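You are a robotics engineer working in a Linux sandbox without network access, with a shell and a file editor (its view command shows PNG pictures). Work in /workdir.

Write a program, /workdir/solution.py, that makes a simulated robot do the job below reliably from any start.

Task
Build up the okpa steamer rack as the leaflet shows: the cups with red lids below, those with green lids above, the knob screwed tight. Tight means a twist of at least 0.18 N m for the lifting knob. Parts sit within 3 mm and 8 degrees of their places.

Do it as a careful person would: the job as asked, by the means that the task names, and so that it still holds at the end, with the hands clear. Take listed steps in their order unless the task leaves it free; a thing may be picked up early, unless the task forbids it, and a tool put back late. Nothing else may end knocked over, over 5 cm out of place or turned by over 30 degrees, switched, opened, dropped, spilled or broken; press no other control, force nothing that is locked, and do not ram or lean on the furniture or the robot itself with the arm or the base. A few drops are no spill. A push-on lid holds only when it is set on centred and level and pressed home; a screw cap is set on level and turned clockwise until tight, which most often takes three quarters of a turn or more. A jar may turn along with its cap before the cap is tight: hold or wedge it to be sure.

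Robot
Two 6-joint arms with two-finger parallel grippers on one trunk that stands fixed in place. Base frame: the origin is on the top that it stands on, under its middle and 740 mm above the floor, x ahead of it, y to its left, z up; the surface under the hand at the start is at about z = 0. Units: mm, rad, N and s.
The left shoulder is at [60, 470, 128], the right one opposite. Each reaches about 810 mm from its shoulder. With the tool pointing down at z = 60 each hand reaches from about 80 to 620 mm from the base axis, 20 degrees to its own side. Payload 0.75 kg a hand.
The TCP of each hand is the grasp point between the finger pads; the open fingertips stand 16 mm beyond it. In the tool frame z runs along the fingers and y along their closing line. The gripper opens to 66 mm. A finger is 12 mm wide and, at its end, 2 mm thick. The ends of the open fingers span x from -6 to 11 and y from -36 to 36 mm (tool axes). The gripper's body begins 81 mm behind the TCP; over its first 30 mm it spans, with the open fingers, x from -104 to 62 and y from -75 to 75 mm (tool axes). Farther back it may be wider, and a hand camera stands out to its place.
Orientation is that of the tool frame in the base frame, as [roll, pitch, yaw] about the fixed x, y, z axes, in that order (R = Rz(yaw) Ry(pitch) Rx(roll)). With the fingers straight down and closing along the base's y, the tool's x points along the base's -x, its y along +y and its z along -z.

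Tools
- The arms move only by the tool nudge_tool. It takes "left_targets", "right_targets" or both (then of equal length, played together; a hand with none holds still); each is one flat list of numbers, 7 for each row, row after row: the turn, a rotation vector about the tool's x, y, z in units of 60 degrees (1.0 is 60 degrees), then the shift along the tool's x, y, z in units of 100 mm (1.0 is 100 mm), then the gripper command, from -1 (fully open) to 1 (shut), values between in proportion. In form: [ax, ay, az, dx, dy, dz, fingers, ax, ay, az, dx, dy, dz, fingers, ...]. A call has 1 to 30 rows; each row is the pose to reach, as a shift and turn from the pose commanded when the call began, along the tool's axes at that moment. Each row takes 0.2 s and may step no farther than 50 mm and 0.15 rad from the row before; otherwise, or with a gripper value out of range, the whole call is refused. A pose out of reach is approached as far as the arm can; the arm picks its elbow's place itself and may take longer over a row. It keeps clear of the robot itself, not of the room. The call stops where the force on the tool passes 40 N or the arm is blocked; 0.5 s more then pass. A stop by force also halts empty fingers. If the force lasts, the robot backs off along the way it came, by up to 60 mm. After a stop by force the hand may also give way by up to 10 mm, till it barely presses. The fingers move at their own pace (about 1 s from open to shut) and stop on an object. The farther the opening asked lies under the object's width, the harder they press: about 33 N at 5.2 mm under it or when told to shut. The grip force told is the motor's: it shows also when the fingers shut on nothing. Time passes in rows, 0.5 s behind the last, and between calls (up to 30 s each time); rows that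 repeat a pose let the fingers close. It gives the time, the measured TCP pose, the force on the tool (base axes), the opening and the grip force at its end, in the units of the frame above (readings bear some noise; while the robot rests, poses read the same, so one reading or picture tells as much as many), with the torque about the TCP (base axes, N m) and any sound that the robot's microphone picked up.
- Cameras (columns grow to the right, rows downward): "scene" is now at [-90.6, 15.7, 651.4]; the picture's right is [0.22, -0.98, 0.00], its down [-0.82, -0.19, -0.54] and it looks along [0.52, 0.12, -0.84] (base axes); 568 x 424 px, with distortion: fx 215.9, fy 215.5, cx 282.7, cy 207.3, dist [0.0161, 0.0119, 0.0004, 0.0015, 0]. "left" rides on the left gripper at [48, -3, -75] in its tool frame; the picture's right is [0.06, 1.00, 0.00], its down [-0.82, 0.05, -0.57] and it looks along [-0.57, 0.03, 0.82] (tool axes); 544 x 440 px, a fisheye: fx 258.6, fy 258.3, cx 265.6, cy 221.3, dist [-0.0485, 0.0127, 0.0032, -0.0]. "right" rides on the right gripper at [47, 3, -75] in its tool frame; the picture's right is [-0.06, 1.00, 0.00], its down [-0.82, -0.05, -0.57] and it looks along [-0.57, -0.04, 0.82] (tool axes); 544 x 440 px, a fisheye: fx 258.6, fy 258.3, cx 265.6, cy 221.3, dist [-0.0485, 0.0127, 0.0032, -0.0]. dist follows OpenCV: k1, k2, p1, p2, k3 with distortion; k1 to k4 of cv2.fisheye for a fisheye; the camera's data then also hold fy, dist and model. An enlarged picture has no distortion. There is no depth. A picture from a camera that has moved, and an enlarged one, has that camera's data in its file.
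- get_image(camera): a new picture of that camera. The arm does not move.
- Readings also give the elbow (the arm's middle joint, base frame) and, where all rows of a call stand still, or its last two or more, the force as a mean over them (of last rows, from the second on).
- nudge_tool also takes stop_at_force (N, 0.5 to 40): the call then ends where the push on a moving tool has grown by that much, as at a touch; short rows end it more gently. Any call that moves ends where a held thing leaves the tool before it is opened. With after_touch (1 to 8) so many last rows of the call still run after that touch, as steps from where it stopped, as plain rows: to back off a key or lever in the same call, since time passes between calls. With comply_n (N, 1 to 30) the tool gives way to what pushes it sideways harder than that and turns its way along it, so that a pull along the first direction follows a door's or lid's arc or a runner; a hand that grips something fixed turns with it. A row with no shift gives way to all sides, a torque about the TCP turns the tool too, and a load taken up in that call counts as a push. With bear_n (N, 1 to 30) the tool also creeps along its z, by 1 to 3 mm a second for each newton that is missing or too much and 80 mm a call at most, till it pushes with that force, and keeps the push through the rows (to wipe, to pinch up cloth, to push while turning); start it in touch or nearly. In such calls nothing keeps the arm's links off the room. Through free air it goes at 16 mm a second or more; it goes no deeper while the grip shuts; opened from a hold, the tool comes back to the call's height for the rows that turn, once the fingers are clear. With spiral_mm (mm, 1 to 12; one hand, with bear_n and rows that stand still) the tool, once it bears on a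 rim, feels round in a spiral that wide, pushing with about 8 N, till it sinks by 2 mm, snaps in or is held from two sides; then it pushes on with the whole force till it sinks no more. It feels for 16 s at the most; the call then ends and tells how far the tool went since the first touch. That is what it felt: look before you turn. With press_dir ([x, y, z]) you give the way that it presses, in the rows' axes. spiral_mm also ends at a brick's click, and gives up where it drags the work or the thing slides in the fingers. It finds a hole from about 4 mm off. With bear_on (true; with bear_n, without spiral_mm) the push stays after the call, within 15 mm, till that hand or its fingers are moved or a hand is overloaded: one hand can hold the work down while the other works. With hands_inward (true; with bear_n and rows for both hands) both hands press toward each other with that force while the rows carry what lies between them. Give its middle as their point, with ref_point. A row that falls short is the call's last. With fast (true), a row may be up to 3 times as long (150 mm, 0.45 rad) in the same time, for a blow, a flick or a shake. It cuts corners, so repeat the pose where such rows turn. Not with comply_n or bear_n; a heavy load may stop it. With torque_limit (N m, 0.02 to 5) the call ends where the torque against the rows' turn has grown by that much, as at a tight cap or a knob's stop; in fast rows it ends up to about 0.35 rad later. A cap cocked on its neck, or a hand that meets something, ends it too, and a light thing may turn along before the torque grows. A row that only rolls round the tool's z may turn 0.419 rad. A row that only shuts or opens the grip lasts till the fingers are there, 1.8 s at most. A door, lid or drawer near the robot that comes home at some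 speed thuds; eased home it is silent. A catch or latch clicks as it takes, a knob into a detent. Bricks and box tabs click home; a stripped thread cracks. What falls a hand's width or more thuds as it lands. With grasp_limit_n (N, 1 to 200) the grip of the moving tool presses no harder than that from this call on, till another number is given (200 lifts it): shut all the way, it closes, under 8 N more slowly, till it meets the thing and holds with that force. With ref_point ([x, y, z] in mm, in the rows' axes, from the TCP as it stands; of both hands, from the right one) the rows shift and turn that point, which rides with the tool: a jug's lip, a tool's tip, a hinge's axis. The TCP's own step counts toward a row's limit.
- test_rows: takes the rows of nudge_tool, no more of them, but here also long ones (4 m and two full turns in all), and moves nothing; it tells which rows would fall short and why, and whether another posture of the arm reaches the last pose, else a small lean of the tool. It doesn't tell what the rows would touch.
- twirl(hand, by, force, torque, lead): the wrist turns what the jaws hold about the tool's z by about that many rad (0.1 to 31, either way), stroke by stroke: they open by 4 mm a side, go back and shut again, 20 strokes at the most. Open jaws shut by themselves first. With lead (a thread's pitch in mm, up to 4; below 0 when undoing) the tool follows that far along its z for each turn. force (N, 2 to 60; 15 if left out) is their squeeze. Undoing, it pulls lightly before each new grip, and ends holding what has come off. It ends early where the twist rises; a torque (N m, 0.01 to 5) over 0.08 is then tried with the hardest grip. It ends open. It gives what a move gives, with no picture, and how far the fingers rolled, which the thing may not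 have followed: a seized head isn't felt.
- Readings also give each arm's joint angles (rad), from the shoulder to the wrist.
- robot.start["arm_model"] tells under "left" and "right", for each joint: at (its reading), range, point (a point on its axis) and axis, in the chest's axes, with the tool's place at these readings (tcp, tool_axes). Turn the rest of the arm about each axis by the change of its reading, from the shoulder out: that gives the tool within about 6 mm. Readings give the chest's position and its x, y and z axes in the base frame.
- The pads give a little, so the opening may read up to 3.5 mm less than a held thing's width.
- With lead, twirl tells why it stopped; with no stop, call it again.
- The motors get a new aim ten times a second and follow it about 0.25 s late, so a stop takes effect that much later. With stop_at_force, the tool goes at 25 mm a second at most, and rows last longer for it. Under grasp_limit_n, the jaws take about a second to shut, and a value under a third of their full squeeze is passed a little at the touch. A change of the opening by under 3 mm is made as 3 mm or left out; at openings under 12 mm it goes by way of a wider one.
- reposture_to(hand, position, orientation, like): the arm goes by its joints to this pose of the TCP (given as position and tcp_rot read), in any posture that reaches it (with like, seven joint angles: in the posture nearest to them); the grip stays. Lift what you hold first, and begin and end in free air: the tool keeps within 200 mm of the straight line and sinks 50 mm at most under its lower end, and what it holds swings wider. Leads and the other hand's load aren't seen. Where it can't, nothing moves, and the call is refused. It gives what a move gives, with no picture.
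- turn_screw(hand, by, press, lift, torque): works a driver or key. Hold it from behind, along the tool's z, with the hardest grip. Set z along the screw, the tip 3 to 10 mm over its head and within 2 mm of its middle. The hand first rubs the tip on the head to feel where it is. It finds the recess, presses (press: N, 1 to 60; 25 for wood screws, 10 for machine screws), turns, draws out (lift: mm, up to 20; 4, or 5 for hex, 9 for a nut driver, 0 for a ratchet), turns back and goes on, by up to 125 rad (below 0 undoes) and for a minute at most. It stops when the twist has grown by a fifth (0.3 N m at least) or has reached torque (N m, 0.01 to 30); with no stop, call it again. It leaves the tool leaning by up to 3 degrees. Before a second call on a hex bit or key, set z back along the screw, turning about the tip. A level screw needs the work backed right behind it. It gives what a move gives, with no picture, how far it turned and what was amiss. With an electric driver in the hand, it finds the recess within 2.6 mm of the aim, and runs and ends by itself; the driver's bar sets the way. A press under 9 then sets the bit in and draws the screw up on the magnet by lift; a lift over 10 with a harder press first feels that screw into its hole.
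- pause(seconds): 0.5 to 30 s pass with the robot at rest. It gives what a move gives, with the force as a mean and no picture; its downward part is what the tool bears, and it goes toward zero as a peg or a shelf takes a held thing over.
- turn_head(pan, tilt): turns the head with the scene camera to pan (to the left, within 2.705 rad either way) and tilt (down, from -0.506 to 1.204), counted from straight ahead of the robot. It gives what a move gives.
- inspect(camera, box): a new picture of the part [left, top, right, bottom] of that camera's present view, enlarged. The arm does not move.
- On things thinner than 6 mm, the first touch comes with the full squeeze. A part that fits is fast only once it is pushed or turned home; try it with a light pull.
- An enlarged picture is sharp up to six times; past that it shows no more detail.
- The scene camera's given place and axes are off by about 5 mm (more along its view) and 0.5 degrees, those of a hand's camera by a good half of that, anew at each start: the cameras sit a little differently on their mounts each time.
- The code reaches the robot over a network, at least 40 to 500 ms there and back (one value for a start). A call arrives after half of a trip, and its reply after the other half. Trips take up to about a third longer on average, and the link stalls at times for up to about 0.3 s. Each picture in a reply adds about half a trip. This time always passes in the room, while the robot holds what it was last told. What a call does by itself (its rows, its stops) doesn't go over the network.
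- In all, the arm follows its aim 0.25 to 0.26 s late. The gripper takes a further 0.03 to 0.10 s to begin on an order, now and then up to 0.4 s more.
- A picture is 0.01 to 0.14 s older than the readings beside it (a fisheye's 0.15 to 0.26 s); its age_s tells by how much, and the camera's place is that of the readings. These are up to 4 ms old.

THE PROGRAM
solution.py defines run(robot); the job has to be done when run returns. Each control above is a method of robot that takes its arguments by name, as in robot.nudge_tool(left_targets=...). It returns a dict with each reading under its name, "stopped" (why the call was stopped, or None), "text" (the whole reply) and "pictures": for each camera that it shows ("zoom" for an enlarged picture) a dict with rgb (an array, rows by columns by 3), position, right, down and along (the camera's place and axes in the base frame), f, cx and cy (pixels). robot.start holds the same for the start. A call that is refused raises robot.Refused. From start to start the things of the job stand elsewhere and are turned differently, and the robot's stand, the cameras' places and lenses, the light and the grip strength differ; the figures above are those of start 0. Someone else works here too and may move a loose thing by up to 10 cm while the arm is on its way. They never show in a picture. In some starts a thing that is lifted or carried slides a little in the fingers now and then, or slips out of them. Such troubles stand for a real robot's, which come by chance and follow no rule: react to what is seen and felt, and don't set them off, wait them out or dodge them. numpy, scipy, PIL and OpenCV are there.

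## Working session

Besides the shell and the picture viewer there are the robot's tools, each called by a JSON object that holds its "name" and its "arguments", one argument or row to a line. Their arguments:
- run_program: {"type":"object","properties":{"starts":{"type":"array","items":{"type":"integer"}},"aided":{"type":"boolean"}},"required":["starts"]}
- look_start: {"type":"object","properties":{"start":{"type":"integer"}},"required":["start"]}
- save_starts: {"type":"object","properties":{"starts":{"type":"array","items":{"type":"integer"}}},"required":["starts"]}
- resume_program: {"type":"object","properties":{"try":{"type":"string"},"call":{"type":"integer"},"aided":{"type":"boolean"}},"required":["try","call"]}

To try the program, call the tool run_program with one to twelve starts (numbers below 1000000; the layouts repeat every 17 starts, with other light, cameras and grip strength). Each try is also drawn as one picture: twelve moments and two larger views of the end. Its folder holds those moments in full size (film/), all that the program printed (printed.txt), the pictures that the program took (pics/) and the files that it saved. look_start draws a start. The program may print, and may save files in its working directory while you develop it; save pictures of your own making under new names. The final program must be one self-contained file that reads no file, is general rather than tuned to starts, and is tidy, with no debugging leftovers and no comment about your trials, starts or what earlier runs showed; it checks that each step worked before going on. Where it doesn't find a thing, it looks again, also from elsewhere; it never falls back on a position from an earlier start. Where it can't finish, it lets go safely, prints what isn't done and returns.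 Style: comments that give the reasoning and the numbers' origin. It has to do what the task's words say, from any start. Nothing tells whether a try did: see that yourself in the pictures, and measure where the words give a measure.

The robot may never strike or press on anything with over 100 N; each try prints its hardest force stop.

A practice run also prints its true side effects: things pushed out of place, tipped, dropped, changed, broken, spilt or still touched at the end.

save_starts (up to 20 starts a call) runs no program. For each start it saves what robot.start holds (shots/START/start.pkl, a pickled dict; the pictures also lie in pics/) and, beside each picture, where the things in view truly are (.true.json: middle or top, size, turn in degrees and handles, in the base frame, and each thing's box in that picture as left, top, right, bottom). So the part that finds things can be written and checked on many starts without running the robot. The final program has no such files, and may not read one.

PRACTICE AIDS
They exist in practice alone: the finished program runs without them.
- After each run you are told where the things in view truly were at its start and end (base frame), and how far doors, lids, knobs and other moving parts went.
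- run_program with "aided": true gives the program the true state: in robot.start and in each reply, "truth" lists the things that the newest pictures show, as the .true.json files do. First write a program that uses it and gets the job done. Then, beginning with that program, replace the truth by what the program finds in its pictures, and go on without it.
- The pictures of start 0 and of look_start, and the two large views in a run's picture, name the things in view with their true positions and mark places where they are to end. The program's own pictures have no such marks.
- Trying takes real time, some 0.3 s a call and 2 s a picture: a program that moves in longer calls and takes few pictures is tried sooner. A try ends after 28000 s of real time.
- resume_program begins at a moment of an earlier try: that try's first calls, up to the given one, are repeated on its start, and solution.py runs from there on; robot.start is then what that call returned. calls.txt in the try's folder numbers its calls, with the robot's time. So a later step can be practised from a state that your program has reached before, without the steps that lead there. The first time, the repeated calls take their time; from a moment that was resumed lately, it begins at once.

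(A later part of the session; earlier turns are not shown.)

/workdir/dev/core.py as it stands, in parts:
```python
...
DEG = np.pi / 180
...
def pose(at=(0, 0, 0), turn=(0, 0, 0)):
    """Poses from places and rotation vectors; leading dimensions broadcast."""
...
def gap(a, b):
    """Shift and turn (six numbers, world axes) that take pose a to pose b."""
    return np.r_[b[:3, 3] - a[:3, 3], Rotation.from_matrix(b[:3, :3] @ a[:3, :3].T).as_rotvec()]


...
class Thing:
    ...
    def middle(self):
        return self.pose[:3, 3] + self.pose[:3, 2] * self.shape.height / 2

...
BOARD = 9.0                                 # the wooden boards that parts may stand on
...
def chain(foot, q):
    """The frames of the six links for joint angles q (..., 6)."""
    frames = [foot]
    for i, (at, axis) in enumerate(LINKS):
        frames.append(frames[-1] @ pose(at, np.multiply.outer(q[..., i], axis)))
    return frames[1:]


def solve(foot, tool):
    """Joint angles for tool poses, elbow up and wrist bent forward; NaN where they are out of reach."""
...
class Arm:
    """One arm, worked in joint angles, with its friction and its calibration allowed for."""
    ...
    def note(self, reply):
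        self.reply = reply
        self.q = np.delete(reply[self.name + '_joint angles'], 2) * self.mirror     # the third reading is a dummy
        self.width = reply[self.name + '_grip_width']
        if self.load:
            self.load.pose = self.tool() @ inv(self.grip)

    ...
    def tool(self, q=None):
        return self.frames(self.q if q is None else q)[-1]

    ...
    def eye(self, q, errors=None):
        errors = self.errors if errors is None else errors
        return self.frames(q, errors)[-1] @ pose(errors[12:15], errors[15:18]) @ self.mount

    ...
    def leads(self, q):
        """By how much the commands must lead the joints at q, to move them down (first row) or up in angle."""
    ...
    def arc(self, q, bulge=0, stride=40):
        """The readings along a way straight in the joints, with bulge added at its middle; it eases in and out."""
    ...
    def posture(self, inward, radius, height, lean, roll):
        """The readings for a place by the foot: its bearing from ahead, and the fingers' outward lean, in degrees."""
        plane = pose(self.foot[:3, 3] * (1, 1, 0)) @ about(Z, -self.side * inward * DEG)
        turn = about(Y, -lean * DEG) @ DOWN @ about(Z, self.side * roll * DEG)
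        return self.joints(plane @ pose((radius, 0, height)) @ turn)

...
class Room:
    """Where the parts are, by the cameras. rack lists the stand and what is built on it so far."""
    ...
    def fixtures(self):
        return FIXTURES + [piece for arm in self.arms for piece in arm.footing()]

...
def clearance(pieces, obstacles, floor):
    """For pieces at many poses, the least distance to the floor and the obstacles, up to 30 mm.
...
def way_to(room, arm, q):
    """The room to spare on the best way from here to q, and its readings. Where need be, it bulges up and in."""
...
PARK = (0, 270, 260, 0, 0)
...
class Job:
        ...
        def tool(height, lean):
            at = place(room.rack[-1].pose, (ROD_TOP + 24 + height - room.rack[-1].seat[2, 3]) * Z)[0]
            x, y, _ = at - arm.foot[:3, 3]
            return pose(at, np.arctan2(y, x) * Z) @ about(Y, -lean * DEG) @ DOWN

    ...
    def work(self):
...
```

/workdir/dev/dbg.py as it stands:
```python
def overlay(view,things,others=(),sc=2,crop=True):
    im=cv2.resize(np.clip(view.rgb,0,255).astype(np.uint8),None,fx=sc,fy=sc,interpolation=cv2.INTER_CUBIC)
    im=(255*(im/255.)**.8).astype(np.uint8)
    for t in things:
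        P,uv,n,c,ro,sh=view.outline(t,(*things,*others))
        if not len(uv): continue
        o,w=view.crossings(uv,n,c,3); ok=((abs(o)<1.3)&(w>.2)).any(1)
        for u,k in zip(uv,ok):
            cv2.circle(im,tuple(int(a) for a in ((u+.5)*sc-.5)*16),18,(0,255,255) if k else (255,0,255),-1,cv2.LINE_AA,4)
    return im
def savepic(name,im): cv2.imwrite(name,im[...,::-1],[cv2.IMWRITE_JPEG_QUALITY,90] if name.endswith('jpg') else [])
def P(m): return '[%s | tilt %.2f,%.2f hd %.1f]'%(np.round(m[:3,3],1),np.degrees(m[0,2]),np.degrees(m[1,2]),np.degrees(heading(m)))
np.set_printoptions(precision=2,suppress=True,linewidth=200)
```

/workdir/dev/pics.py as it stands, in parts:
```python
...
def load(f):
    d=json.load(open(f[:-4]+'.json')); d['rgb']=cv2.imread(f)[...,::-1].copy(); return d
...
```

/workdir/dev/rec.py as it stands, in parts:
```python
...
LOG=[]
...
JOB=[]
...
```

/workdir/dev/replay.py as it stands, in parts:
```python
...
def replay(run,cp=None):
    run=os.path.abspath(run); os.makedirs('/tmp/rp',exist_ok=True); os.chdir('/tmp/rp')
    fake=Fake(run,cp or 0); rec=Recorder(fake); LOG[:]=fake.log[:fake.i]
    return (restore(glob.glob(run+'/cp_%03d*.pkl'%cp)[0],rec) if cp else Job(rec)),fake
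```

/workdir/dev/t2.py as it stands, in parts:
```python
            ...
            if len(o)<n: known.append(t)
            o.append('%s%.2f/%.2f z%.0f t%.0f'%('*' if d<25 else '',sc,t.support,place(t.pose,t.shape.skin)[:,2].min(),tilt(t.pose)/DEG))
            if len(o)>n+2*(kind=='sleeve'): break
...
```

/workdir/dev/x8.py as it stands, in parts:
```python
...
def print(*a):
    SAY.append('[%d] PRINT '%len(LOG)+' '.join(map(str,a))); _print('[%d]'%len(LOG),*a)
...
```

```bash
cd /workdir && python3 - <<'E'
import pickle
L=pickle.load(open('runs/036_start120/log.pkl','rb'))
for i in range(569,622):
    n,k,r=L[i]
    if n in('nudge_tool','reposture_to'):
        extra=[l for l in r['text'].split('\n') if not l.startswith(('left_','right_','chest','head','time','right joints','left joints'))]
        print(i+1,n[:5],r['time_s'],r['right_position'],r['right_joint angles'],r['right_ft_force'],len(k.get('right_targets',[]))//7,[round(x,3) for x in k.get('right_targets',[])[-7:]],extra)
E
```

```text
571 nudge 713.3 [339.5, 68.8, 230.9] [0.927, 0.456, 0.0, 1.147, 0.668, 0.942, -1.025] [-6.5, -10.3, -3.4] 11 [0.165, 0.0, 0.198, -2.215, -0.509, 1.173, 1.0] []
574 nudge 717.2 [338.1, 69.4, 226.4] [0.929, 0.44, 0.0, 1.203, 0.707, 0.888, -1.079] [8.6, 11.1, 1.9] 7 [0.027, -0.044, -0.028, -0.075, 0.048, -0.146, 1.0] []
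575 nudge 718.8 [337.4, 68.8, 221.9] [0.929, 0.44, 0.0, 1.216, 0.71, 0.878, -1.087] [2.1, 2.4, 2.1] 5 [-0.019, 0.026, 0.018, 0.163, -0.002, 0.168, 1.0] []
578 nudge 722.0 [337.4, 68.7, 221.1] [0.929, 0.44, 0.0, 1.218, 0.71, 0.876, -1.087] [0.4, 1.2, 0.6] 3 [-0.006, 0.001, 0.001, 0.002, 0.012, -0.0, 1.0] []
579 nudge 723.3 [336.1, 66.8, 220.0] [0.929, 0.44, 0.0, 1.213, 0.696, 0.895, -1.098] [-6.0, -7.4, -4.0] 3 [-0.003, 0.006, -0.029, -0.024, -0.001, -0.028, 1.0] []
582 nudge 726.9 [335.8, 67.5, 222.9] [0.929, 0.44, 0.0, 1.204, 0.696, 0.902, -1.1] [-2.0, -2.8, 0.7] 5 [-0.001, 0.001, 0.001, 0.007, -0.0, 0.008, 1.0] []
585 nudge 730.0 [336.3, 67.8, 223.7] [0.929, 0.442, 0.0, 1.203, 0.702, 0.901, -1.093] [-5.0, -5.1, -2.8] 3 [0.001, -0.005, 0.016, -0.011, -0.003, -0.0, 1.0] []
586 nudge 731.3 [335.9, 66.3, 221.9] [0.929, 0.442, 0.0, 1.203, 0.691, 0.909, -1.093] [-0.9, -2.4, -0.2] 3 [-0.006, 0.017, -0.012, 0.047, 0.015, 0.009, 1.0] []
587 nudge 732.9 [335.7, 65.5, 220.9] [0.929, 0.442, 0.0, 1.203, 0.686, 0.911, -1.089] [-2.9, -2.5, 0.3] 5 [-0.001, 0.001, 0.001, 0.008, -0.0, 0.009, 1.0] []
590 nudge 736.2 [334.0, 67.7, 222.7] [0.929, 0.442, 0.0, 1.204, 0.712, 0.909, -1.101] [1.2, 1.9, 1.0] 3 [-0.006, -0.018, 0.009, -0.037, 0.013, -0.0, 1.0] []
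591 nudge 737.6 [336.2, 67.1, 224.6] [0.929, 0.442, 0.0, 1.196, 0.693, 0.913, -1.112] [-6.4, -6.4, -3.4] 3 [0.008, 0.004, -0.04, -0.036, -0.025, -0.034, 1.0] []
592 nudge 738.8 [334.0, 65.5, 221.0] [0.929, 0.442, 0.0, 1.201, 0.695, 0.923, -1.129] [2.6, 4.4, 2.3] 3 [-0.019, 0.016, -0.003, 0.072, 0.049, 0.031, 1.0] []
593 nudge 740.0 [334.3, 68.4, 223.9] [0.927, 0.443, 0.0, 1.203, 0.716, 0.908, -1.138] [0.7, 0.5, 1.8] 3 [0.013, -0.023, 0.009, -0.049, -0.027, -0.001, 1.0] []
594 nudge 741.3 [332.9, 65.7, 220.8] [0.927, 0.443, 0.0, 1.203, 0.702, 0.925, -1.136] [-3.3, -4.5, -0.7] 3 [-0.011, 0.016, -0.013, 0.035, 0.024, -0.0, 1.0] []
595 nudge 742.9 [333.0, 65.9, 220.9] [0.927, 0.443, 0.0, 1.203, 0.703, 0.923, -1.14] [-1.5, -1.4, -0.6] 5 [-0.001, 0.001, 0.001, 0.004, -0.0, 0.005, 1.0] []
598 nudge 746.4 [337.6, 68.5, 223.0] [0.927, 0.443, 0.0, 1.203, 0.703, 0.895, -1.082] [-0.6, -1.3, 0.3] 3 [0.026, -0.016, 0.059, -0.032, -0.056, -0.001, 1.0] []
599 nudge 747.6 [337.1, 68.0, 222.2] [0.927, 0.443, 0.0, 1.203, 0.702, 0.899, -1.066] [0.2, 1.0, 0.3] 3 [-0.008, 0.016, 0.015, 0.033, 0.018, -0.0, 1.0] []
600 nudge 748.8 [337.5, 65.9, 219.0] [0.927, 0.443, 0.0, 1.204, 0.684, 0.906, -1.075] [1.5, 2.8, 1.8] 3 [0.001, 0.012, -0.022, 0.024, -0.001, -0.0, 1.0] []
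601 nudge 750.0 [338.1, 68.5, 221.2] [0.927, 0.443, 0.0, 1.208, 0.707, 0.888, -1.077] [-1.0, -1.3, 0.6] 3 [0.013, -0.028, 0.017, -0.051, -0.036, -0.007, 1.0] []
602 nudge 751.3 [337.8, 66.2, 218.1] [0.927, 0.443, 0.0, 1.21, 0.689, 0.899, -1.066] [-1.1, -0.1, -0.3] 3 [-0.007, 0.021, -0.005, 0.044, 0.016, -0.0, 1.0] []
603 nudge 752.9 [337.3, 65.9, 217.6] [0.927, 0.445, 0.0, 1.21, 0.689, 0.902, -1.07] [-4.3, -5.7, -2.6] 5 [0.0, -0.0, -0.0, -0.0, 0.0, -0.0, 1.0] []
606 nudge 756.1 [337.6, 66.0, 218.3] [0.927, 0.445, 0.0, 1.208, 0.691, 0.902, -1.089] [-3.6, -3.7, -0.2] 3 [0.003, -0.002, -0.024, -0.004, -0.007, -0.0, 1.0] []
607 nudge 757.3 [335.9, 66.6, 218.9] [0.927, 0.445, 0.0, 1.208, 0.7, 0.908, -1.11] [-3.6, -3.7, -2.5] 3 [-0.013, -0.007, -0.014, -0.014, 0.028, -0.0, 1.0] []
608 nudge 758.7 [336.7, 66.0, 217.9] [0.927, 0.445, 0.0, 1.208, 0.693, 0.909, -1.122] [-1.4, -0.8, -0.3] 3 [-0.001, 0.007, -0.018, 0.015, 0.002, -0.0, 1.0] []
609 nudge 759.9 [339.1, 63.8, 217.8] [0.92, 0.445, 0.0, 1.208, 0.695, 0.913, -1.133] [-2.8, -3.4, -2.5] 3 [0.004, 0.003, -0.001, 0.028, -0.035, -0.021, 1.0] []
610 nudge 761.3 [334.3, 67.4, 220.8] [0.923, 0.445, 0.0, 1.206, 0.724, 0.913, -1.138] [-2.6, -4.0, -1.8] 3 [-0.02, -0.027, 0.009, -0.074, 0.061, 0.014, 1.0] []
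611 nudge 762.9 [333.5, 67.8, 220.8] [0.925, 0.445, 0.0, 1.206, 0.728, 0.915, -1.141] [3.0, 3.0, 2.0] 5 [-0.001, 0.001, 0.001, 0.008, -0.0, 0.009, 1.0] []
614 nudge 766.4 [337.1, 69.9, 222.6] [0.925, 0.447, 0.0, 1.208, 0.731, 0.89, -1.096] [-0.5, -2.1, 0.5] 3 [0.026, -0.012, 0.048, -0.023, -0.054, -0.001, 1.0] []
615 nudge 767.7 [336.0, 68.5, 220.8] [0.925, 0.447, 0.0, 1.208, 0.724, 0.901, -1.108] [1.7, 1.7, 1.2] 3 [-0.01, 0.018, -0.019, 0.039, 0.021, -0.001, 1.0] []
616 nudge 768.9 [336.0, 66.9, 219.3] [0.925, 0.447, 0.0, 1.208, 0.716, 0.906, -1.091] [-3.8, -3.6, -2.1] 3 [0.002, 0.006, 0.018, 0.01, 0.0, 0.003, 1.0] []
617 nudge 770.1 [338.8, 68.2, 219.4] [0.927, 0.447, 0.0, 1.208, 0.702, 0.89, -1.087] [-3.6, -5.8, -2.2] 3 [0.02, -0.008, -0.013, -0.021, -0.035, 0.003, 1.0] []
618 nudge 771.3 [335.9, 69.0, 221.3] [0.927, 0.447, 0.0, 1.204, 0.714, 0.899, -1.087] [-4.6, -6.8, -2.2] 3 [-0.021, -0.008, 0.01, -0.02, 0.048, 0.003, 1.0] []
619 nudge 773.0 [335.5, 70.3, 222.3] [0.929, 0.447, 0.0, 1.204, 0.726, 0.895, -1.091] [1.9, 2.0, 1.5] 5 [-0.001, 0.001, 0.001, 0.008, -0.0, 0.008, 1.0] []
```

```bash
cd /workdir && cat dev/core.py | head -5; cat dev/build.py; cat > dev/an10.py <<'E'
"""lead residuals per run, arm, joint, direction"""
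import pickle,glob,sys
exec(''.join(open('/workdir/src/'+f).read() for f in ('a_geometry.py','b_shapes.py','c_vision.py','d_arm.py')))
class R: pass
def data(run):
    L=pickle.load(open(run+'/log.pkl','rb')); st=pickle.load(open(run+'/start.pkl','rb')); r=R(); r.start=st
    arms={n:Arm(r,n) for n in('left','right')}; cmd={n:None for n in arms}; out=[]; lastq={n:None for n in arms}
    for i,(n,k,rep) in enumerate(L):
        if n=='reposture_to':
            m=pose(k['position']); m[:3,:3]=Rotation.from_euler('xyz',k['orientation']).as_matrix(); cmd[k['hand']]=m
        if n=='nudge_tool':
            for h,a in arms.items():
                if h+'_targets' in k and cmd[h] is not None:
                    rows=np.array(k[h+'_targets']).reshape(-1,7); q0=a.q.copy()
                    ms=cmd[h]@pose(rows[:,3:6]*100,rows[:,:3]*60*DEG); cmd[h]=ms[-1]; a.note(rep)
                    if rep['stopped'] or 'out of reach' in rep['text']: cmd[h]=None; continue
                    qs=solve(a.foot,ms); qc=qs[-1]
                    # direction of the last stretch of the command
                    far=[next((qs[j,c] for j in range(len(qs)-1,-1,-1) if abs(qs[j,c]-qc[c])>1.5*DEG),q0[c]) for c in range(6)]
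                    out.append((i+1,h,len(rows),rep[h+'_grip_force'],q0,a.q.copy(),qc,np.array(far),a.leads(a.q)))
        if 'left_joint angles' in rep:
            for a in arms.values(): a.note(rep)
    return out
if __name__=='__main__':
    for run in sorted(glob.glob('/workdir/runs/036_*')):
        D=data(run)
        for h in('left','right'):
            s=''
            for j in range(5):
                for d in(0,1):
                    e=[(qc[j]-q[j]-ld[d][j])/DEG for i,hh,n,gf,q0,q,qc,far,ld in D if hh==h and n>=6 and (2*d-1)*(qc[j]-far[j])>1.4*DEG and (2*d-1)*(q[j]-q0[j])>1.5*DEG]
                    s+=' %5.2f/%.2f'%(np.median(e),1.48*np.median(abs(e-np.median(e)))) if len(e)>3 else '     -     '
                s+=' |'
            print(run[-3:],h[0],s)
E
python3 dev/an10.py
```

```text
"""Builds up the okpa steamer rack: tier, red cups, sleeve, tier, green cups, knob.

The arms are too soft and their readings too far off to work blind, so all
places come from pictures, by fitting the parts' outlines to the edges seen:

"""python3 dev/build.py [driver.py ...] -> solution.py (and dev/core.py without driver)"""
import glob,sys
core=''.join(open(f).read() for f in sorted(glob.glob('/workdir/src/*.py')))
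open('/workdir/dev/core.py','w').write(core)
open('/workdir/solution.py','w').write(core.rstrip('\n')+'\n'+''.join('\n\n'+open(f).read() for f in sys.argv[1:]))
120 l  -0.00/0.17 -0.07/0.07 |  0.07/0.23  0.02/0.14 | -0.07/0.41 -0.09/0.33 |  0.03/0.16 -0.10/0.13 | -0.06/0.37 -0.07/0.31 |
120 r   0.25/0.94  0.03/0.32 |  1.20/0.90  1.21/0.49 | -0.11/0.91 -0.09/1.05 | -1.75/1.25 -1.17/1.80 |  0.42/0.56  0.01/0.50 |
121 l   0.02/0.11 -0.16/0.17 | -0.13/0.35  0.05/0.19 |  0.05/0.33 -0.12/0.31 |  0.08/0.18 -0.10/0.18 | -0.10/0.31  0.16/0.25 |
121 r  -0.00/0.25  0.01/0.21 | -0.19/0.23  0.02/0.24 |  0.04/0.48  0.01/0.17 | -0.09/0.29 -0.01/0.15 | -0.08/0.32  0.02/0.19 |
122 l  -0.01/0.10 -0.03/0.17 |  0.03/0.23  0.11/0.15 | -0.10/0.24 -0.02/0.16 |  0.00/0.11 -0.02/0.13 | -0.09/0.20  0.04/0.18 |
122 r  -0.05/0.21  0.04/0.18 | -0.11/0.26  0.06/0.13 |  0.22/0.22 -0.11/0.15 |  0.06/0.17  0.02/0.37 | -0.09/0.16  0.09/0.11 |
123 l  -0.04/0.12  0.03/0.12 | -0.11/0.16  0.05/0.11 | -0.01/0.21  0.09/0.16 | -0.05/0.21  0.01/0.13 | -0.08/0.23  0.02/0.23 |
123 r   0.07/0.12  0.05/0.15 | -0.23/0.49 -0.11/0.38 | -0.00/0.18 -0.10/0.14 |  0.01/0.24 -0.07/0.29 |  0.06/0.24  0.21/0.22 |
124 l   0.03/0.18 -0.08/0.14 | -0.04/0.17 -0.14/0.24 |  0.32/0.39  0.04/0.25 |  0.02/0.19 -0.08/0.26 | -0.22/0.31 -0.06/0.26 |
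124 r   0.20/0.09 -0.10/0.14 | -0.06/0.24 -0.03/0.25 |  0.14/0.29  0.04/0.14 |  0.13/0.20  0.00/0.28 | -0.12/0.20  0.04/0.14 |
125 l  -0.06/0.11  0.03/0.18 |  0.05/0.26  0.04/0.12 | -0.05/0.17  0.02/0.25 |  0.03/0.21  0.05/0.08 | -0.02/0.18 -0.05/0.17 |
125 r  -0.03/0.15 -0.07/0.12 |  0.02/0.15  0.07/0.17 |  0.02/0.26  0.11/0.18 |  0.07/0.19 -0.02/0.17 | -0.16/0.23 -0.07/0.18 |
126 l  -0.08/0.12  0.02/0.08 | -0.16/0.24  0.04/0.17 |  0.13/0.22 -0.00/0.13 | -0.04/0.12 -0.01/0.29 | -0.03/0.20  0.08/0.24 |
126 r  -0.07/0.17  0.06/0.09 |  0.04/0.13  0.07/0.14 |  0.08/0.24  0.01/0.17 | -0.08/0.10 -0.11/0.15 | -0.14/0.13 -0.09/0.28 |
127 l   0.04/0.15  0.09/0.18 | -0.12/0.11  0.09/0.11 |  0.05/0.15  0.03/0.14 |  0.09/0.14 -0.12/0.16 | -0.11/0.18  0.04/0.14 |
127 r  -0.01/0.14  0.10/0.08 | -0.03/0.29 -0.09/0.23 |  0.08/0.20  0.01/0.34 | -0.05/0.16 -0.09/0.17 |  0.12/0.18 -0.05/0.30 |
128 l   0.03/0.16 -0.00/0.09 |  0.04/0.17  0.09/0.17 |  0.03/0.17 -0.08/0.18 |  0.17/0.17 -0.11/0.16 | -0.04/0.21  0.01/0.29 |
128 r   0.10/0.10  0.00/0.20 |  0.02/0.22  0.02/0.09 |  0.12/0.22 -0.03/0.31 | -0.04/0.27 -0.02/0.19 | -0.05/0.17 -0.04/0.09 |
129 l   0.16/0.07     -      | -0.04/0.16  0.00/0.06 |  0.28/0.19     -      |     -          -      | -0.01/0.02 -0.03/0.16 |
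129 r      -       0.08/0.10 |     -       0.07/0.13 |     -          -      |     -          -      |  0.08/0.05     -      |
130 l   0.01/0.14  0.03/0.19 | -0.05/0.15 -0.05/0.15 |  0.08/0.25  0.10/0.15 |  0.04/0.10  0.19/0.36 | -0.05/0.19  0.02/0.22 |
130 r  -0.16/0.34 -0.03/0.10 | -0.11/0.19 -0.06/0.11 |  0.29/0.17  0.10/0.26 | -0.01/0.16 -0.04/0.26 | -0.08/0.14  0.00/0.19 |
132 l  -0.05/0.18  0.09/0.15 | -0.07/0.25  0.17/0.20 | -0.01/0.16  0.02/0.19 |  0.01/0.21  0.02/0.17 | -0.05/0.16 -0.04/0.15 |
132 r  -0.06/0.12  0.01/0.17 |  0.00/0.28 -0.06/0.21 |  0.20/0.44  0.09/0.20 |  0.11/0.16 -0.09/0.21 | -0.05/0.24 -0.06/0.27 |
```

```bash
cd /workdir && cat > /tmp/a.py <<'E'
import sys; sys.path.insert(0,'/workdir/dev')
from an10 import *
np.set_printoptions(suppress=True,linewidth=200)
D=data('/workdir/runs/036_start120')
for i,h,n,gf,q0,q,qc,far,ld in D:
    if h=='right' and n>=8 and i<700: print(i,n,((qc-q-ld.mean(0))/DEG).round(1),(q/DEG).round())
L=pickle.load(open('/workdir/runs/036_start120/log.pkl','rb'))
for i,(n,k,r) in enumerate(L):
    extra=[l for l in r['text'].split('\n') if not l.startswith(('left_','right_','chest','head','time','right joints','left joints'))]
    if n in('nudge_tool','reposture_to') and (extra or n=='reposture_to'): print(i+1,n,k.get('hand'),extra)
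E
python3 /tmp/a.py
```

```text
70 15 [ 0.1  0.9  0.4  0.1 -0.1 -0.1] [  3.  -6. 104.   2.  70. -84.]
72 22 [-0.2  1.  -0.7 -0.   0.3  0.1] [29. -3. 95.  2. 96. 87.]
75 9 [ 0.1  0.9 -0.3  0.  -0.1  0.1] [55. -1. 90.  2. 74. 98.]
77 18 [ 0.2 -0.9  0.2 -0.3  0.4  0.2] [ 61.  -7. 104.   1.  46.  -1.]
80 20 [ 0.   1.2 -0.6  0.1  0.3 -0.1] [  62.   13.   71.    2.   94. -112.]
83 10 [ 0.5 -0.9  0.1  0.2  0.3  0.6] [ 82. -13. 108.   2.  89. -50.]
85 21 [-0.2 -0.7 -0.4  0.   0.   0.1] [ -3. -19. 103.   2.  95.  -5.]
163 13 [-0.   0.6  0.9 -0.3 -0.5  0.3] [ 73. -10. 122. -31.  61.  85.]
171 8 [-0.2 -1.4 -0.1  0.3 -0.1 -0.5] [ 73. -10. 123. -31.  61.  86.]
175 10 [-0.   0.9  0.1 -0.1 -0.3 -0.1] [ 74.  29.  68. -27.  71.  69.]
181 9 [ 0.   1.   0.5 -0.3  0.1  0.6] [ 74.  33.  77. -30.  59.  77.]
185 8 [-0.  -1.3 -0.3  0.1  0.   0. ] [ 74.  29.  68. -27.  71.  69.]
191 11 [-0.5  1.4 -1.1  0.5  0.5 -0.5] [ 45.  31.  67.   5.  50. -11.]
201 8 [ 0.3 -1.6 -0.2 -0.2 -0.   0.3] [ 44.  32.  66.   6.  51. -11.]
205 9 [ 0.1 -1.5 -0.8  0.   0.3  0.1] [ 52.  31.  65.  19.  57. -39.]
211 9 [-0.2  0.7  1.3  0.3 -0.8 -0.4] [ 52.  35.  74.  22.  44. -44.]
222 8 [-0.1 -1.6 -0.3 -0.1  0.3  0.5] [ 52.  32.  63.  19.  58. -39.]
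226 19 [-0.3 -0.9  0.9 -0.  -0.1 -0. ] [ -3. -19. 103.   2.  95.  -5.]
303 18 [ 0.1  1.   0.4  0.2 -0.4 -0.3] [  -8.    9.  112.   48.   74. -123.]
312 8 [-0.1 -1.1 -0.8  0.   0.6  0.1] [  -8.    9.  113.   48.   74. -123.]
316 17 [ 0.1  1.2 -0.8 -0.   0.1  0.1] [ 53.  27.  67.  38.  55. -60.]
341 20 [ 1.8  0.9 -1.4 -2.1 -0.5  0.4] [ -5. -21. 105.   4.  95.  -5.]
438 22 [ 0.2  2.3 -0.5 -1.8  0.4 -0.9] [  49.    7.  101.   35.   72. -105.]
442 8 [-0.2  2.2  0.6 -2.   0.3 -0.7] [  49.   11.  106.   37.   65. -110.]
449 8 [-0.1 -0.2 -0.2 -1.8  0.5 -0.6] [  49.    8.  100.   35.   73. -105.]
453 10 [ 0.6  2.5  0.  -0.8 -0.2 -1.3] [ 57.  17.  70.  22.  64. -47.]
456 8 [ 0.2  2.3  0.9 -0.7  0.3 -1.4] [ 57.  18.  77.  22.  56. -50.]
463 11 [ 0.3  1.9  1.5 -1.  -0.2 -1.3] [ 57.  19.  82.  25.  50. -52.]
480 8 [ 0.3  2.1  0.5 -1.   0.2 -1. ] [ 57.  18.  68.  22.  65. -47.]
485 15 [ 0.7  0.6 -1.3 -2.2 -0.1  0. ] [   0.  -14.  134.   44.   85. -133.]
498 9 [ 0.4  0.9 -3.  -2.5  0.2  0.5] [  -0.  -15.  135.   43.   85. -133.]
505 18 [-0.5  1.6 -1.9 -3.1 -0.   0.8] [   2.   -1.  144.   48.   65. -149.]
507 8 [ 0.2  1.5 -2.6 -2.7  0.  -0.1] [   3.  -17.  138.   45.   80. -133.]
525 9 [ 0.   1.5 -2.6 -2.4  0.1 -0.2] [   1.  -20.  140.   46.   81. -128.]
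529 15 [ 0.2  2.5 -1.2 -1.2  1.2 -0.8] [ 48.  19.  77.  39.  43. -53.]
532 8 [ 0.4  2.5 -0.6 -1.6  0.8 -0.7] [ 50.  24.  76.  34.  43. -49.]
535 12 [ 0.1  2.2  0.4 -1.7  0.5 -0.6] [ 50.  26.  81.  38.  37. -54.]
552 9 [ 0.2  0.3 -0.7 -1.   1.  -1.3] [ 48.  20.  75.  39.  43. -51.]
556 10 [ 0.1  0.2 -1.6 -2.8  1.1  0.9] [  24.   18.  100.   54.   69. -114.]
567 8 [-0.   0.5 -2.5 -2.9  1.2  0.7] [  24.   17.  101.   54.   68. -114.]
571 11 [ 0.5  2.3 -0.2 -1.1  0.4 -0.9] [ 53.  26.  66.  38.  54. -59.]
623 20 [ 2.1  0.9 -1.3 -2.2 -0.4  0.7] [ -5. -21. 105.   4.  95.  -5.]
635 20 [ 0.5  2.2 -0.2 -1.   1.  -0.8] [ 53.  27.  65.  40.  54. -60.]
694 20 [ 2.   1.1 -1.4 -2.3 -0.7  0.4] [ -5. -21. 105.   4.  95.  -5.]
2 reposture_to left []
5 reposture_to right []
1237 nudge_tool None ['right hand out of reach, approached as far as the arm can: row 1 (row 1: the arm is stretched; short by 32.0 mm and 0.052 rad)']
1239 reposture_to right []
1327 nudge_tool None ['stopped in row 8 (left hand): the torque grew by the amount asked; the commanded pose is now the measured one']
1330 reposture_to left []
1332 nudge_tool None ['stopped in row 6 (left hand): the torque grew by the amount asked; the commanded pose is now the measured one']
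1333 reposture_to left []
```

```bash
cd /workdir && cat > /tmp/a.py <<'E'
import sys; sys.path.insert(0,'/workdir/dev')
from an10 import *
np.set_printoptions(suppress=True,linewidth=200)
D=data('/workdir/runs/036_start120')
L=pickle.load(open('/workdir/runs/036_start120/log.pkl','rb'))
foot=pose((60,-470,128))
for i,h,n,gf,q0,q,qc,far,ld in D:
    if h=='right' and 312<=i<=341:
        r=L[i-1][2]
        g=gap(chain(foot,q+ld.mean(0))[-1],chain(foot,qc)[-1])
        print(i,n,'%.1f'%r['time_s'],((qc-q-ld.mean(0))/DEG).round(1),g[:3].round(1),(g[3:]/DEG).round(1),r['right_position'],r['right_ft_force'],r['right_grip_width'],r['right_grip_force'],[k for k in L[i-1][1] if 'targets' not in k])
E
python3 /tmp/a.py; awk '/^\[30[0-9]/{f=1} /^\[35/{f=0} f' runs/036_start120/say.txt | cut -c1-220
```

```text
312 8 405.2 [-0.1 -1.1 -0.8  0.   0.6  0.1] [ 2.3 -0.5 10.6] [ 0.  -1.4  0.2] [416.8, -376.9, 119.3] [-0.1, 0.6, -7.7] 23.2 21.8 []
316 17 410.3 [ 0.1  1.2 -0.8 -0.   0.1  0.1] [ 1.6  3.6 -6.8] [-0.4  0.3  0. ] [338.6, 65.5, 210.6] [-6.2, -10.2, -3.8] 23.2 21.6 []
319 7 413.5 [-0.  -1.8  0.6  0.5 -0.2 -0.3] [-2.8 -3.1 15.9] [ 1.4 -0.7 -0. ] [337.7, 63.8, 206.3] [8.9, 11.3, 0.2] 23.2 21.8 []
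320 5 415.1 [ 0.1  0.7  0.4  0.2 -0.1 -0.1] [-1.   0.8 -9.8] [-0.7  0.7  0.1] [338.2, 64.7, 195.1] [-4.7, -5.0, -2.2] 23.2 22.2 []
323 5 418.0 [ 0.1  0.9  0.3  0.1  0.1 -0.1] [ -1.    0.7 -11.6] [-0.9  0.8  0.2] [338.9, 65.4, 187.2] [-0.9, -1.8, -0.1] 23.2 22.0 []
324 5 419.6 [ 0.1  1.2  0.1  0.2  0.1 -0.1] [ -0.9   1.3 -12.9] [-1.   1.   0.2] [339.4, 65.6, 180.0] [0.9, 0.1, 1.7] 23.2 21.7 []
325 5 421.3 [ 0.1  1.1 -0.   0.1  0.2  0.2] [ -0.9   1.2 -10.9] [-0.9  1.   0. ] [339.4, 66.0, 172.1] [0.2, -0.4, 1.3] 23.2 22.4 []
326 5 422.9 [ 0.1  1.  -0.   0.1  0.1  0.2] [ -0.5   1.1 -10.2] [-0.8  0.9 -0. ] [339.3, 66.2, 164.3] [-2.4, -2.9, 0.1] 23.2 22.4 []
327 3 424.1 [ 0.1  0.9 -0.   0.2 -0.4  0.4] [ 0.8  2.  -8.8] [-0.4  0.8 -0.5] [339.8, 66.5, 163.3] [-2.6, -6.3, 1.7] 23.2 22.1 []
328 5 425.8 [-0.   1.1 -0.   0.2 -0.1 -0.1] [  1.    1.1 -11. ] [-0.7  0.7 -0.1] [339.8, 67.4, 157.2] [-7.4, -12.1, 1.0] 23.2 22.5 []
329 5 427.4 [-0.1  1.1  0.4 -0.1 -0.1 -0.1] [  1.1  -1.6 -14.6] [-1.2  0.7 -0.1] [340.4, 67.1, 142.1] [1.8, 1.8, 5.1] 23.2 21.9 []
330 1 428.6 [ 0.1  1.1  0.3 -0.2  0.6 -0.4] [ -3.2  -0.8 -14.7] [-1.5  0.7  0.8] [343.9, 66.2, 141.6] [-2.8, -3.9, 3.3] 46.0 0.1 ['grasp_limit_n']
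331 7 431.1 [ 0.3 -0.1  0.  -1.   0.7 -1.3] [-3.2 -1.2 -1.7] [-0.9 -1.5  1.6] [347.0, 66.6, 225.9] [-0.2, 0.3, -4.1] 46.4 0.0 []
341 20 440.7 [ 1.8  0.9 -1.4 -2.1 -0.5  0.4] [7.6 0.3 3. ] [-2.1 -0.8  1.2] [308.7, -476.5, 261.0] [6.9, 0.4, 3.2] 46.4 0.1 []
[300] look l drift [ 0.  -0.1 -0.1] [ 0.1 -0.2  0. ] | stand 0.90 by [ 0.   0.  -0.1] [ 0.  0. -0.] hd 9.2 askew 0.7 true  | sleeve 0.95 by [ 0.6 -0.  -0.2] [ 0.1 -0.1  0. ]
[300] ACCEPT? sleeve 0.95 [[-0.5  0.1 -0.1] | tilt 0.10,0.05 hd -59.9]
[300] TAKE tier right cost 3.5 at [[ 423.2 -363.5    8.1] | tilt 0.04,0.14 hd 4.9] lean 45 t 296 real 800 cpu 93
[305] look r drift [0.2 1.7 0.5] [0. 0. 0.] | tier 0.98 by [-0.3 -0.1  0.1] [ 0.1 -0.   0. ]
[308] look r drift [0.1 1.2 0.5] [-0.1  0.  -0.1] | tier 0.98 by [ 0.  0. -0.] [-0.  0.  0.]
[310] trim 1 [ 2.3 -1.4] [-0.2 -0.1 -0.2] -> [-0.9  0.2] [0.4 0.6 0.5]
[314] look r drift [0.2 1.3 0.2] [-0.1 -0.   0.1] | load 1.00 by [-2.7  0.1 -0.1] [-0.4 -0.4 -0.4]
[314] width 23.2
[318] look r drift [0.  0.4 0.4] [-0.1 -0.1  0. ] | stand 0.97 by [-0.1  0.1  0.3] [-0.1  0.  -0. ] hd 9.3 askew 0.6 true  | load 0.98 by [ 0.4  0.2 -0.7] [0.  0.  0.1]
[320] dip 7 -> 10.1 [[  0.4   0.8 167.7] | tilt 1.76,1.62 hd 179.9] [-4.7, -5.0, -2.2]
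[322] look r drift [-0.5  0.4 -0.4] [-0.2 -0.1  0.1] | stand 0.97 by [-0.1 -0.1  0.1] [ 0. -0. -0.] hd 9.3 askew 0.6 true  | load 0.98 by [0.6 0.6 0.5] [-0.   0.1 -0.1]
[323] dip 8 -> 8.7 [[  0.4   0.3 158.2] | tilt 1.16,1.04 hd 179.9] [-0.9, -1.8, -0.1]
[324] dip 8 -> 6.9 [[  0.3   0.6 151.3] | tilt 0.75,0.48 hd 179.9] [0.9, 0.1, 1.7]
[325] dip 8 -> 8.0 [[  0.3   0.5 143.4] | tilt 0.38,0.00 hd -179.9] [0.2, -0.4, 1.3]
[326] dip 8 -> 7.7 [[  0.6   0.4 135.6] | tilt -0.26,-0.54 hd -179.8] [-2.4, -2.9, 0.1]
[327] trim 1 [0.8 0.7] [-0.1  0.3 -0.1] -> [0.6 0.4] [-0.2  0.3 -0.1]
[328] dip 8 -> 6.2 [[  0.5  -1.1 129.2] | tilt -0.94,-0.75 hd 179.6] [-7.4, -12.1, 1.0]
[333] look r drift [0.3 0.5 0.3] [ 0.  -0.  -0.1] | stand 0.91 by [-0.3  1.6  0.5] [ 0.1 -0.1 -0. ] hd 9.2 askew 0.1 true  | tier 0.97 by [-0.4  1.3 -0.1] [ 0.1  0.  -0.9]
[333] ACCEPT? tier 0.97 [[-0.   0.1 -0.6] | tilt -0.10,0.02 hd 179.1]
[340] TAKE green cup left cost 1.2 at [[401.1 232.3   9.2] | tilt -0.29,-0.20 hd -145.9] lean 0 t 391 real 887 cpu 100
[345] look l drift [-0.4 -0.1 -0.2] [ 0.   0.1 -0. ] | green cup 0.94 by [ 0.1 -0.1 -0. ] [ 0.  -0.4 -0. ]
[348] look l drift [-2.   0.4 -0.1] [ 0.   0.1 -0. ] | green cup 0.16 by [ 0.2 -0.6 -0.2] [-0.1  0.1 -0. ]
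```

```bash
cd /workdir && cat > /tmp/a.py <<'E'
import sys; sys.path.insert(0,'/workdir/dev')
from an10 import *
np.set_printoptions(suppress=True,linewidth=200)
def offs(run):
    D=data(run); o={'left':[],'right':[]}
    for i,h,n,gf,q0,q,qc,far,ld in D:
        foot=pose((60,470 if h=='left' else -470,128))
        if n>=7 and np.isfinite(qc).all():
            d=np.where(abs(qc-far)>1.4*DEG,np.where(qc>far,ld[1],ld[0]),ld.mean(0))
            o[h].append((i,gap(np.eye(4),inv(chain(foot,qc)[-1])@chain(foot,q+d)[-1])))
    return o
o=offs('/workdir/runs/036_start120')['right']
g=np.array([x for i,x in o if 335<i<1230]); print(np.median(g,0)[:3],np.median(g,0)[3:]/DEG, g.std(0)[:3],g.std(0)[3:]/DEG)
# the same offset in base axes at call 330
D=[d for d in data('/workdir/runs/036_start120') if d[0] in(329,330)]
foot=pose((60,-470,128))
for d in D:
    c=chain(foot,d[6])[-1]; m=chain(foot,d[5])[-1]; gg=gap(np.eye(4),inv(c)@m); print('cmd->measured in tool axes',gg[:3].round(1),(gg[3:]/DEG).round(2)); print('offset in base',c[:3,:3]@np.median(g,0)[:3], 'gap base',gap(c,m)[:3])
import os
for run in sorted(glob.glob('/workdir/runs/0[23]*')):
    if not os.path.exists(run+'/log.pkl') or not os.path.exists(run+'/start.pkl'): continue
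    try: O=offs(run)
    except Exception as e: print(run,'x',e); continue
    s=''
    for h,o in O.items():
        if len(o)<8: continue
        g=np.array([x for i,x in o]); med=np.array([np.median(g[j:j+7],0) for j in range(len(g)-6)])
        sc=np.maximum(norm(med[:,:3],axis=1)/5,norm(med[:,3:],axis=1)/DEG); j=sc.argmax()
        s+=' %s %.1f @%d %s %s'%(h[0],sc[j],o[j][0],med[j,:3].round(0),(med[j,3:]/DEG).round(1))
    print(run[-12:],s)
E
python3 /tmp/a.py
```

```text
[-9.9028967  -0.41437694 -4.00544484] [ 1.28781107 -1.95606691  1.19259206] [7.41011666 3.29061734 5.92384773] [1.21196642 0.91576388 0.58133982]
cmd->measured in tool axes [2.9 1.9 3.4] [-0.46  0.43  0.11]
offset in base [-0.49693232  3.72179609 10.00919337] gap base [-1.8159901   0.31006379 -4.55176681]
cmd->measured in tool axes [ 3.9 -2.1  2.5] [0.26 0.23 0.73]
offset in base [-0.49693232  3.72179609 10.00919337] gap base [ 2.41958532 -0.48537105 -4.51265832]
/020_start51  l 0.2 @3 [-1.  0. -1.] [-0.   0.   0.1] r 0.2 @6 [ 0. -1. -0.] [ 0.1  0.2 -0. ]
/021_start40  l 0.9 @551 [-0. -0. -4.] [-0.1  0.3 -0. ] r 0.4 @237 [ 1. -0.  0.] [ 0.2  0.2 -0.2]
/021_start45  l 0.8 @438 [-1.  1. -4.] [0.  0.  0.1] r 0.4 @462 [-1. -0. -2.] [ 0.2 -0.1 -0.2]
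/021_start49  l 1.0 @567 [-1.  1. -5.] [-0.3  0.5 -0.1] r 0.3 @388 [-1. -1.  1.] [ 0.1  0.  -0. ]
/021_start51  l 0.6 @1117 [ 1.  1. -3.] [ 0. -0.  0.] r 0.4 @508 [-1. -0.  2.] [ 0.  -0.1  0. ]
/021_start64  l 0.3 @95 [ 1. -1.  1.] [ 0.1  0.1 -0.1] r 0.2 @82 [-0.  1. -0.] [ 0.  -0.1 -0.2]
/022_start52  l 1.1 @545 [ 3. -2. -4.] [-0.3  0.8 -0.4] r 0.5 @325 [ 1. -0.  3.] [0.1 0.2 0.1]
/022_start53  l 0.8 @744 [-1. -0. -4.] [-0.2  0.3 -0.2] r 0.4 @571 [-1.  0. -1.] [-0.2 -0.3 -0.1]
/022_start54  l 0.9 @510 [ 1. -1. -4.] [-0.2  0.5 -0.2] r 0.3 @87 [-1. -1. -1.] [0.1 0.1 0.1]
/022_start55  l 1.3 @544 [-1.  0. -6.] [-0.3  0.5 -0. ] r 0.4 @480 [-2. -1.  0.] [-0.1 -0.2 -0.2]
/022_start56  l 1.9 @553 [-0.  1. -9.] [0.1 0.6 0.3] r 0.5 @306 [3. 0. 1.] [-0.1  0.  -0.3]
/022_start68  l 0.4 @1277 [-1. -0. -2.] [-0.   0.1 -0. ] r 0.4 @1452 [ 0.  0. -2.] [-0.   0.1 -0.1]
/022_start81  l 1.4 @634 [ 1. -1. -7.] [-0.   0.   0.1] r 0.2 @282 [-1.  0. -0.] [-0.1 -0.1 -0.2]
/023_start57  l 1.2 @538 [ 3. -2. -4.] [-0.1  0.7 -0.5] r 0.3 @233 [ 1. -0.  1.] [ 0.1 -0.  -0.2]
/023_start58  l 0.3 @397 [0. 0. 1.] [ 0.1  0.2 -0.1] r 1.2 @540 [ 0. -1. -6.] [0.  0.6 0.2]
/023_start59  l 0.9 @567 [ 1. -1. -4.] [-0.2  0.5 -0.3] r 0.3 @427 [-0. -0. -0.] [ 0.1  0.  -0.2]
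/023_start60  l 0.7 @532 [-1.  0. -3.] [0.3 0.2 0.6] r 0.3 @457 [ 1.  0. -1.] [0.1 0.  0. ]
/023_start61  l 0.5 @54 [ 2. -0.  1.] [-0.1  0.1  0.1] r 1.0 @593 [-0. -0. -5.] [ 0.1  0.3 -0.2]
/023_start62  l 0.9 @528 [ 3. -2. -3.] [-0.1  0.6 -0.5] r 0.3 @304 [-0. -0.  1.] [0.  0.1 0.1]
/023_start85  l 0.8 @1096 [-1. -0. -4.] [-0.3  0.3 -0.3] r 0.4 @903 [-1.  1. -1.] [ 0.1 -0.  -0.2]
/024_start65  l 0.4 @261 [ 1. -1. -1.] [0.1 0.3 0.3] r 0.8 @530 [ 1. -0. -4.] [-0.3  0.6 -0.4]
/024_start66  l 1.2 @516 [ 3. -1. -6.] [-0.1  0.6 -0.3] r 0.3 @341 [-0.  1. -1.] [ 0.  -0.1 -0.1]
/024_start67  l 1.9 @607 [ 0.  1. -9.] [0.7 0.7 0.3] r 0.5 @97 [ 2. -1.  1.] [-0.1  0.1 -0. ]
/024_start69  l 1.3 @502 [ 3. -2. -6.] [-0.3  0.7 -0.4] r 0.5 @215 [0. 0. 3.] [-0.1  0.1 -0. ]
/024_start77  l 1.2 @543 [ 2. -2. -5.] [-0.2  0.7 -0.4] r 0.3 @436 [-1.  1. -0.] [ 0.   0.1 -0.1]
/024_start80  l 0.8 @533 [-0. -0. -4.] [-0.1  0.4 -0.1] r 0.5 @403 [-2.  1. -1.] [-0.   0.   0.1]
/024_start98  l 0.7 @581 [-0. -1. -3.] [-0.3  0.5 -0.3] r 0.3 @68 [-1. -0. -1.] [ 0.  0. -0.]
026_start102  l 0.7 @568 [-0.  0. -3.] [0.4 0.3 0.6] r 0.2 @503 [-0. -0. -1.] [ 0.  -0.2 -0.1]
026_start104  l 0.3 @169 [1. 0. 1.] [-0.   0.1  0. ] r 0.3 @448 [ 1. -1.  1.] [ 0.   0.1 -0. ]
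/workdir/runs/027_start104 x 'left'
/workdir/runs/028_start104 x 'left'
032_start111  l 0.7 @534 [-0.  0. -3.] [0.4 0.4 0.4] r 0.4 @456 [-1.  0. -1.] [-0.1 -0.1 -0. ]
032_start115  l 0.3 @153 [-1.  0. -0.] [-0.1 -0.1  0.3] r 0.5 @194 [1. 0. 3.] [0.2 0.2 0.3]
/workdir/runs/033_start115 x 'left'
034_start110  l 0.9 @640 [ 1. -1. -4.] [-0.2  0.5 -0.5] r 0.4 @502 [ 0. -1.  1.] [0.3 0.1 0. ]
034_start115  l 0.4 @550 [1. 1. 2.] [0.3 0.2 0. ] r 0.3 @480 [ 1. -0.  1.] [ 0.1 -0.1 -0.1]
035_start115  l 0.9 @682 [ 2. -2. -3.] [-0.1  0.5 -0.2] r 0.3 @247 [1. 0. 1.] [ 0.1  0.  -0.1]
036_start120  l 0.9 @1299 [-2.  1. -4.] [-0.4  0.2  0.1] r 3.2 @438 [-10.  -3. -12.] [ 1.1 -1.9  1.1]
036_start121  l 0.9 @571 [ 1. -1. -4.] [-0.1  0.5 -0.3] r 0.6 @235 [ 2. -0.  2.] [ 0.   0.2 -0.2]
036_start122  l 0.6 @571 [ 0.  0. -3.] [0.2 0.3 0.5] r 0.4 @516 [-1.  0.  0.] [ 0.3 -0.1 -0.3]
036_start123  l 1.1 @552 [-1.  1. -5.] [-0.3  0.3 -0.3] r 1.0 @481 [ 3. -1.  4.] [0.1 0.2 0.1]
036_start124  l 2.1 @555 [  2.  -1. -10.] [ 0.1  0.7 -0.3] r 0.4 @250 [ 2. -1. -1.] [ 0.2  0.1 -0.1]
036_start125  l 0.8 @517 [-1.  0. -4.] [-0.2  0.2  0.1] r 0.3 @68 [ 0.  0. -2.] [ 0.1 -0.1 -0. ]
036_start126  l 0.3 @283 [ 1. -1.  1.] [-0.1  0.1  0. ] r 2.5 @559 [  1.  -1. -13.] [-0.2  0.9 -0.4]
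036_start127  l 0.9 @515 [-0. -1. -4.] [-0.3  0.4 -0.3] r 0.3 @389 [-0. -1.  1.] [-0.   0.  -0.1]
036_start128  l 1.1 @563 [-1. -1. -5.] [-0.   0.4  0. ] r 0.3 @68 [-1. -0. -1.] [0. 0. 0.]
036_start129  l 0.3 @41 [ 0.  0. -1.] [0.  0.1 0. ]
036_start130  l 0.7 @502 [ 1. -1. -3.] [0.3 0.3 0.6] r 0.3 @85 [-0.  1.  0.] [-0.  -0.  -0.3]
036_start132  l 0.8 @679 [ 2. -2. -3.] [-0.1  0.5 -0.4] r 0.6 @533 [-1.  3. -0.] [0.1 0.2 0.3]
```

```bash
cd /workdir && cat > dev/t48.py <<'E'
"""per-cup support in check_rack over whole replays"""
import sys; sys.path.insert(0,'/workdir/dev')
from replay import *
import replay as RP
RP.VERBOSE=0; RP.savepic=lambda *a:None; RP.overlay=lambda *a:np.zeros((2,2,3))
_cr=Room.check_rack
def cr(self):
    _cr(self)
    print('CR',run[-3:],len(LOG),' '.join('%s%.2f/%.2f'%(t.kind[0],t.support,t.shown) for t in self.rack),flush=True)
Room.check_rack=cr
for run in sys.argv[1:]:
    job,fake=replay('/workdir/runs/036_start'+run); RP.JOB[:]=[job]
    try: job.work()
    except End as e: print(run,'END',e)
E
cd dev && (OMP_NUM_THREADS=1 nohup python3 t48.py 122 121 123 124 125 126 127 128 130 132 > /tmp/t48.txt 2>&1 &) ; cat > /tmp/b.py <<'E'
import sys; sys.path.insert(0,'/workdir/dev')
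from replay import *
np.set_printoptions(suppress=True,linewidth=200,precision=1)
job,fake=replay('/workdir/runs/036_start129',82)
room=job.room; arm=room.arms[1]
print(arm.q/DEG, arm.errors[:6]/DEG, arm.errors[6:9], len(arm.sightings), P(arm.tool()))
print([(t.kind,t.middle.round()) for t in room.things])
q=arm.posture(*PARK); print(q/DEG,way_to(room,arm,q)[0])
path=np.vstack([arm.q,arm.arc(q,0,stride=12)])
pieces=arm.pieces(path,66)
obst=room.things+room.fixtures()
print(clearance(pieces,obst,BOARD+51))
for i,o in enumerate(obst):
    c=clearance(pieces,[o],-100)
    if c.min()<25: print(i,o.kind,o.pose[:3,3],c,[round(clearance([p],[o],-100).min()) for p in pieces])
print(clearance(pieces,[],BOARD+51))
E
python3 /tmp/b.py; grep -n "" /workdir/runs/036_start129/calls.txt | sed -n '45,84p' | tr '\n' ' '
```

```text
[ 84.1 -10.  105.1  -6.2  89.7 -45.3] [-1.1 -0.5 -0.4  5.9  1.1 -1.6] [13.3 -8.8 -2.6] 7 [[ 109.8 -195.7  211.4] | tilt -0.81,-4.78 hd -49.9]
[('tier', array([449., 297.,  23.])), ('tier', array([ 455., -404.,   24.])), ('stand', array([282., -41.,  79.])), ('red cup', array([ 38., 325.,  28.])), ('red cup', array([ 364., -229.,   35.])), ('red cup', array([282., 242.,  34.])), ('red cup', array([ 250., -367.,   35.])), ('green cup', array([ 81., 164.,  26.])), ('green cup', array([371., 133.,  34.])), ('green cup', array([ 220., -224.,   35.])), ('green cup', array([ 263., -460.,   35.])), ('knob', array([492.,   4.,  18.])), ('sleeve', array([491.,  77.,  24.]))]
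[  3.3 -19.  103.5  -6.1  94.9   3.8] -11.10575810789669
[22.6 21.9 20.6 19.3 18.1 17.  15.9 14.9 14.  13.1 12.4 11.7 11.  10.5 10.   9.6  9.3  9.1  9.   8.9  8.9  9.   9.2  9.5  9.9 10.4 10.9 11.6 12.3 13.1 14.  15.  16.1 17.3 18.6 19.9 21.4 22.9 24.5
 26.2 28.  29.9 30.  30.  30.  30.  30.  30.  30.  30.  30.  30.  30.  30.  30.  30.  30.  30.  30. ]
16 None [  300. -9590.     0.] [22.6 21.9 20.6 19.3 18.1 17.  15.9 14.9 14.  13.1 12.4 11.7 11.  10.5 10.   9.6  9.3  9.1  9.   8.9  8.9  9.   9.2  9.5  9.9 10.4 10.9 11.6 12.3 13.1 14.  15.  16.1 17.3 18.6 19.9 21.4 22.9 24.5
 26.2 28.  29.9 30.  30.  30.  30.  30.  30.  30.  30.  30.  30.  30.  30.  30.  30.  30.  30.  30. ] [30, 30, 30, 30, 9, 30, 30, 30, 30, 30]
[30. 30. 30. 30. 30. 30. 30. 30. 30. 30. 30. 30. 30. 30. 30. 30. 30. 30. 30. 30. 30. 30. 30. 30. 30. 30. 30. 30. 30. 30. 30. 30. 30. 30. 30. 30. 30. 30. 30. 30. 30. 30. 30. 30. 30. 30. 30. 30. 30.
 30. 30. 30. 30. 30. 30. 30. 30. 30. 30.]
45:45 74.1 s get_image 46:46 77.5 s nudge_tool 47:47 77.8 s get_image 48:48 83.1 s nudge_tool 49:49 83.4 s get_image 50:50 84.8 s inspect 51:51 89.8 s nudge_tool 52:52 90.0 s get_image 53:53 91.4 s inspect 54:54 94.4 s nudge_tool 55:55 94.7 s get_image 56:56 100.8 s nudge_tool 57:57 101.1 s inspect 58:58 101.5 s inspect 59:59 101.9 s inspect 60:60 102.3 s inspect 61:61 102.7 s inspect 62:62 103.1 s inspect 63:63 103.5 s inspect 64:64 103.9 s inspect 65:65 104.9 s inspect 66:66 109.5 s nudge_tool 67:67 109.8 s get_image 68:68 114.8 s nudge_tool 69:69 115.1 s get_image 70:70 121.6 s nudge_tool 71:71 122.7 s nudge_tool 72:72 123.0 s get_image 73:73 126.7 s nudge_tool 74:74 127.0 s get_image 75:75 132.7 s nudge_tool 76:76 133.0 s get_image 77:77 134.3 s inspect 78:78 139.3 s nudge_tool 79:79 139.6 s get_image 80:80 141.1 s inspect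 81:81 144.0 s nudge_tool 82:82 144.3 s get_image 83:83 147.3 s pause 84:84 149.2 s pause 
```

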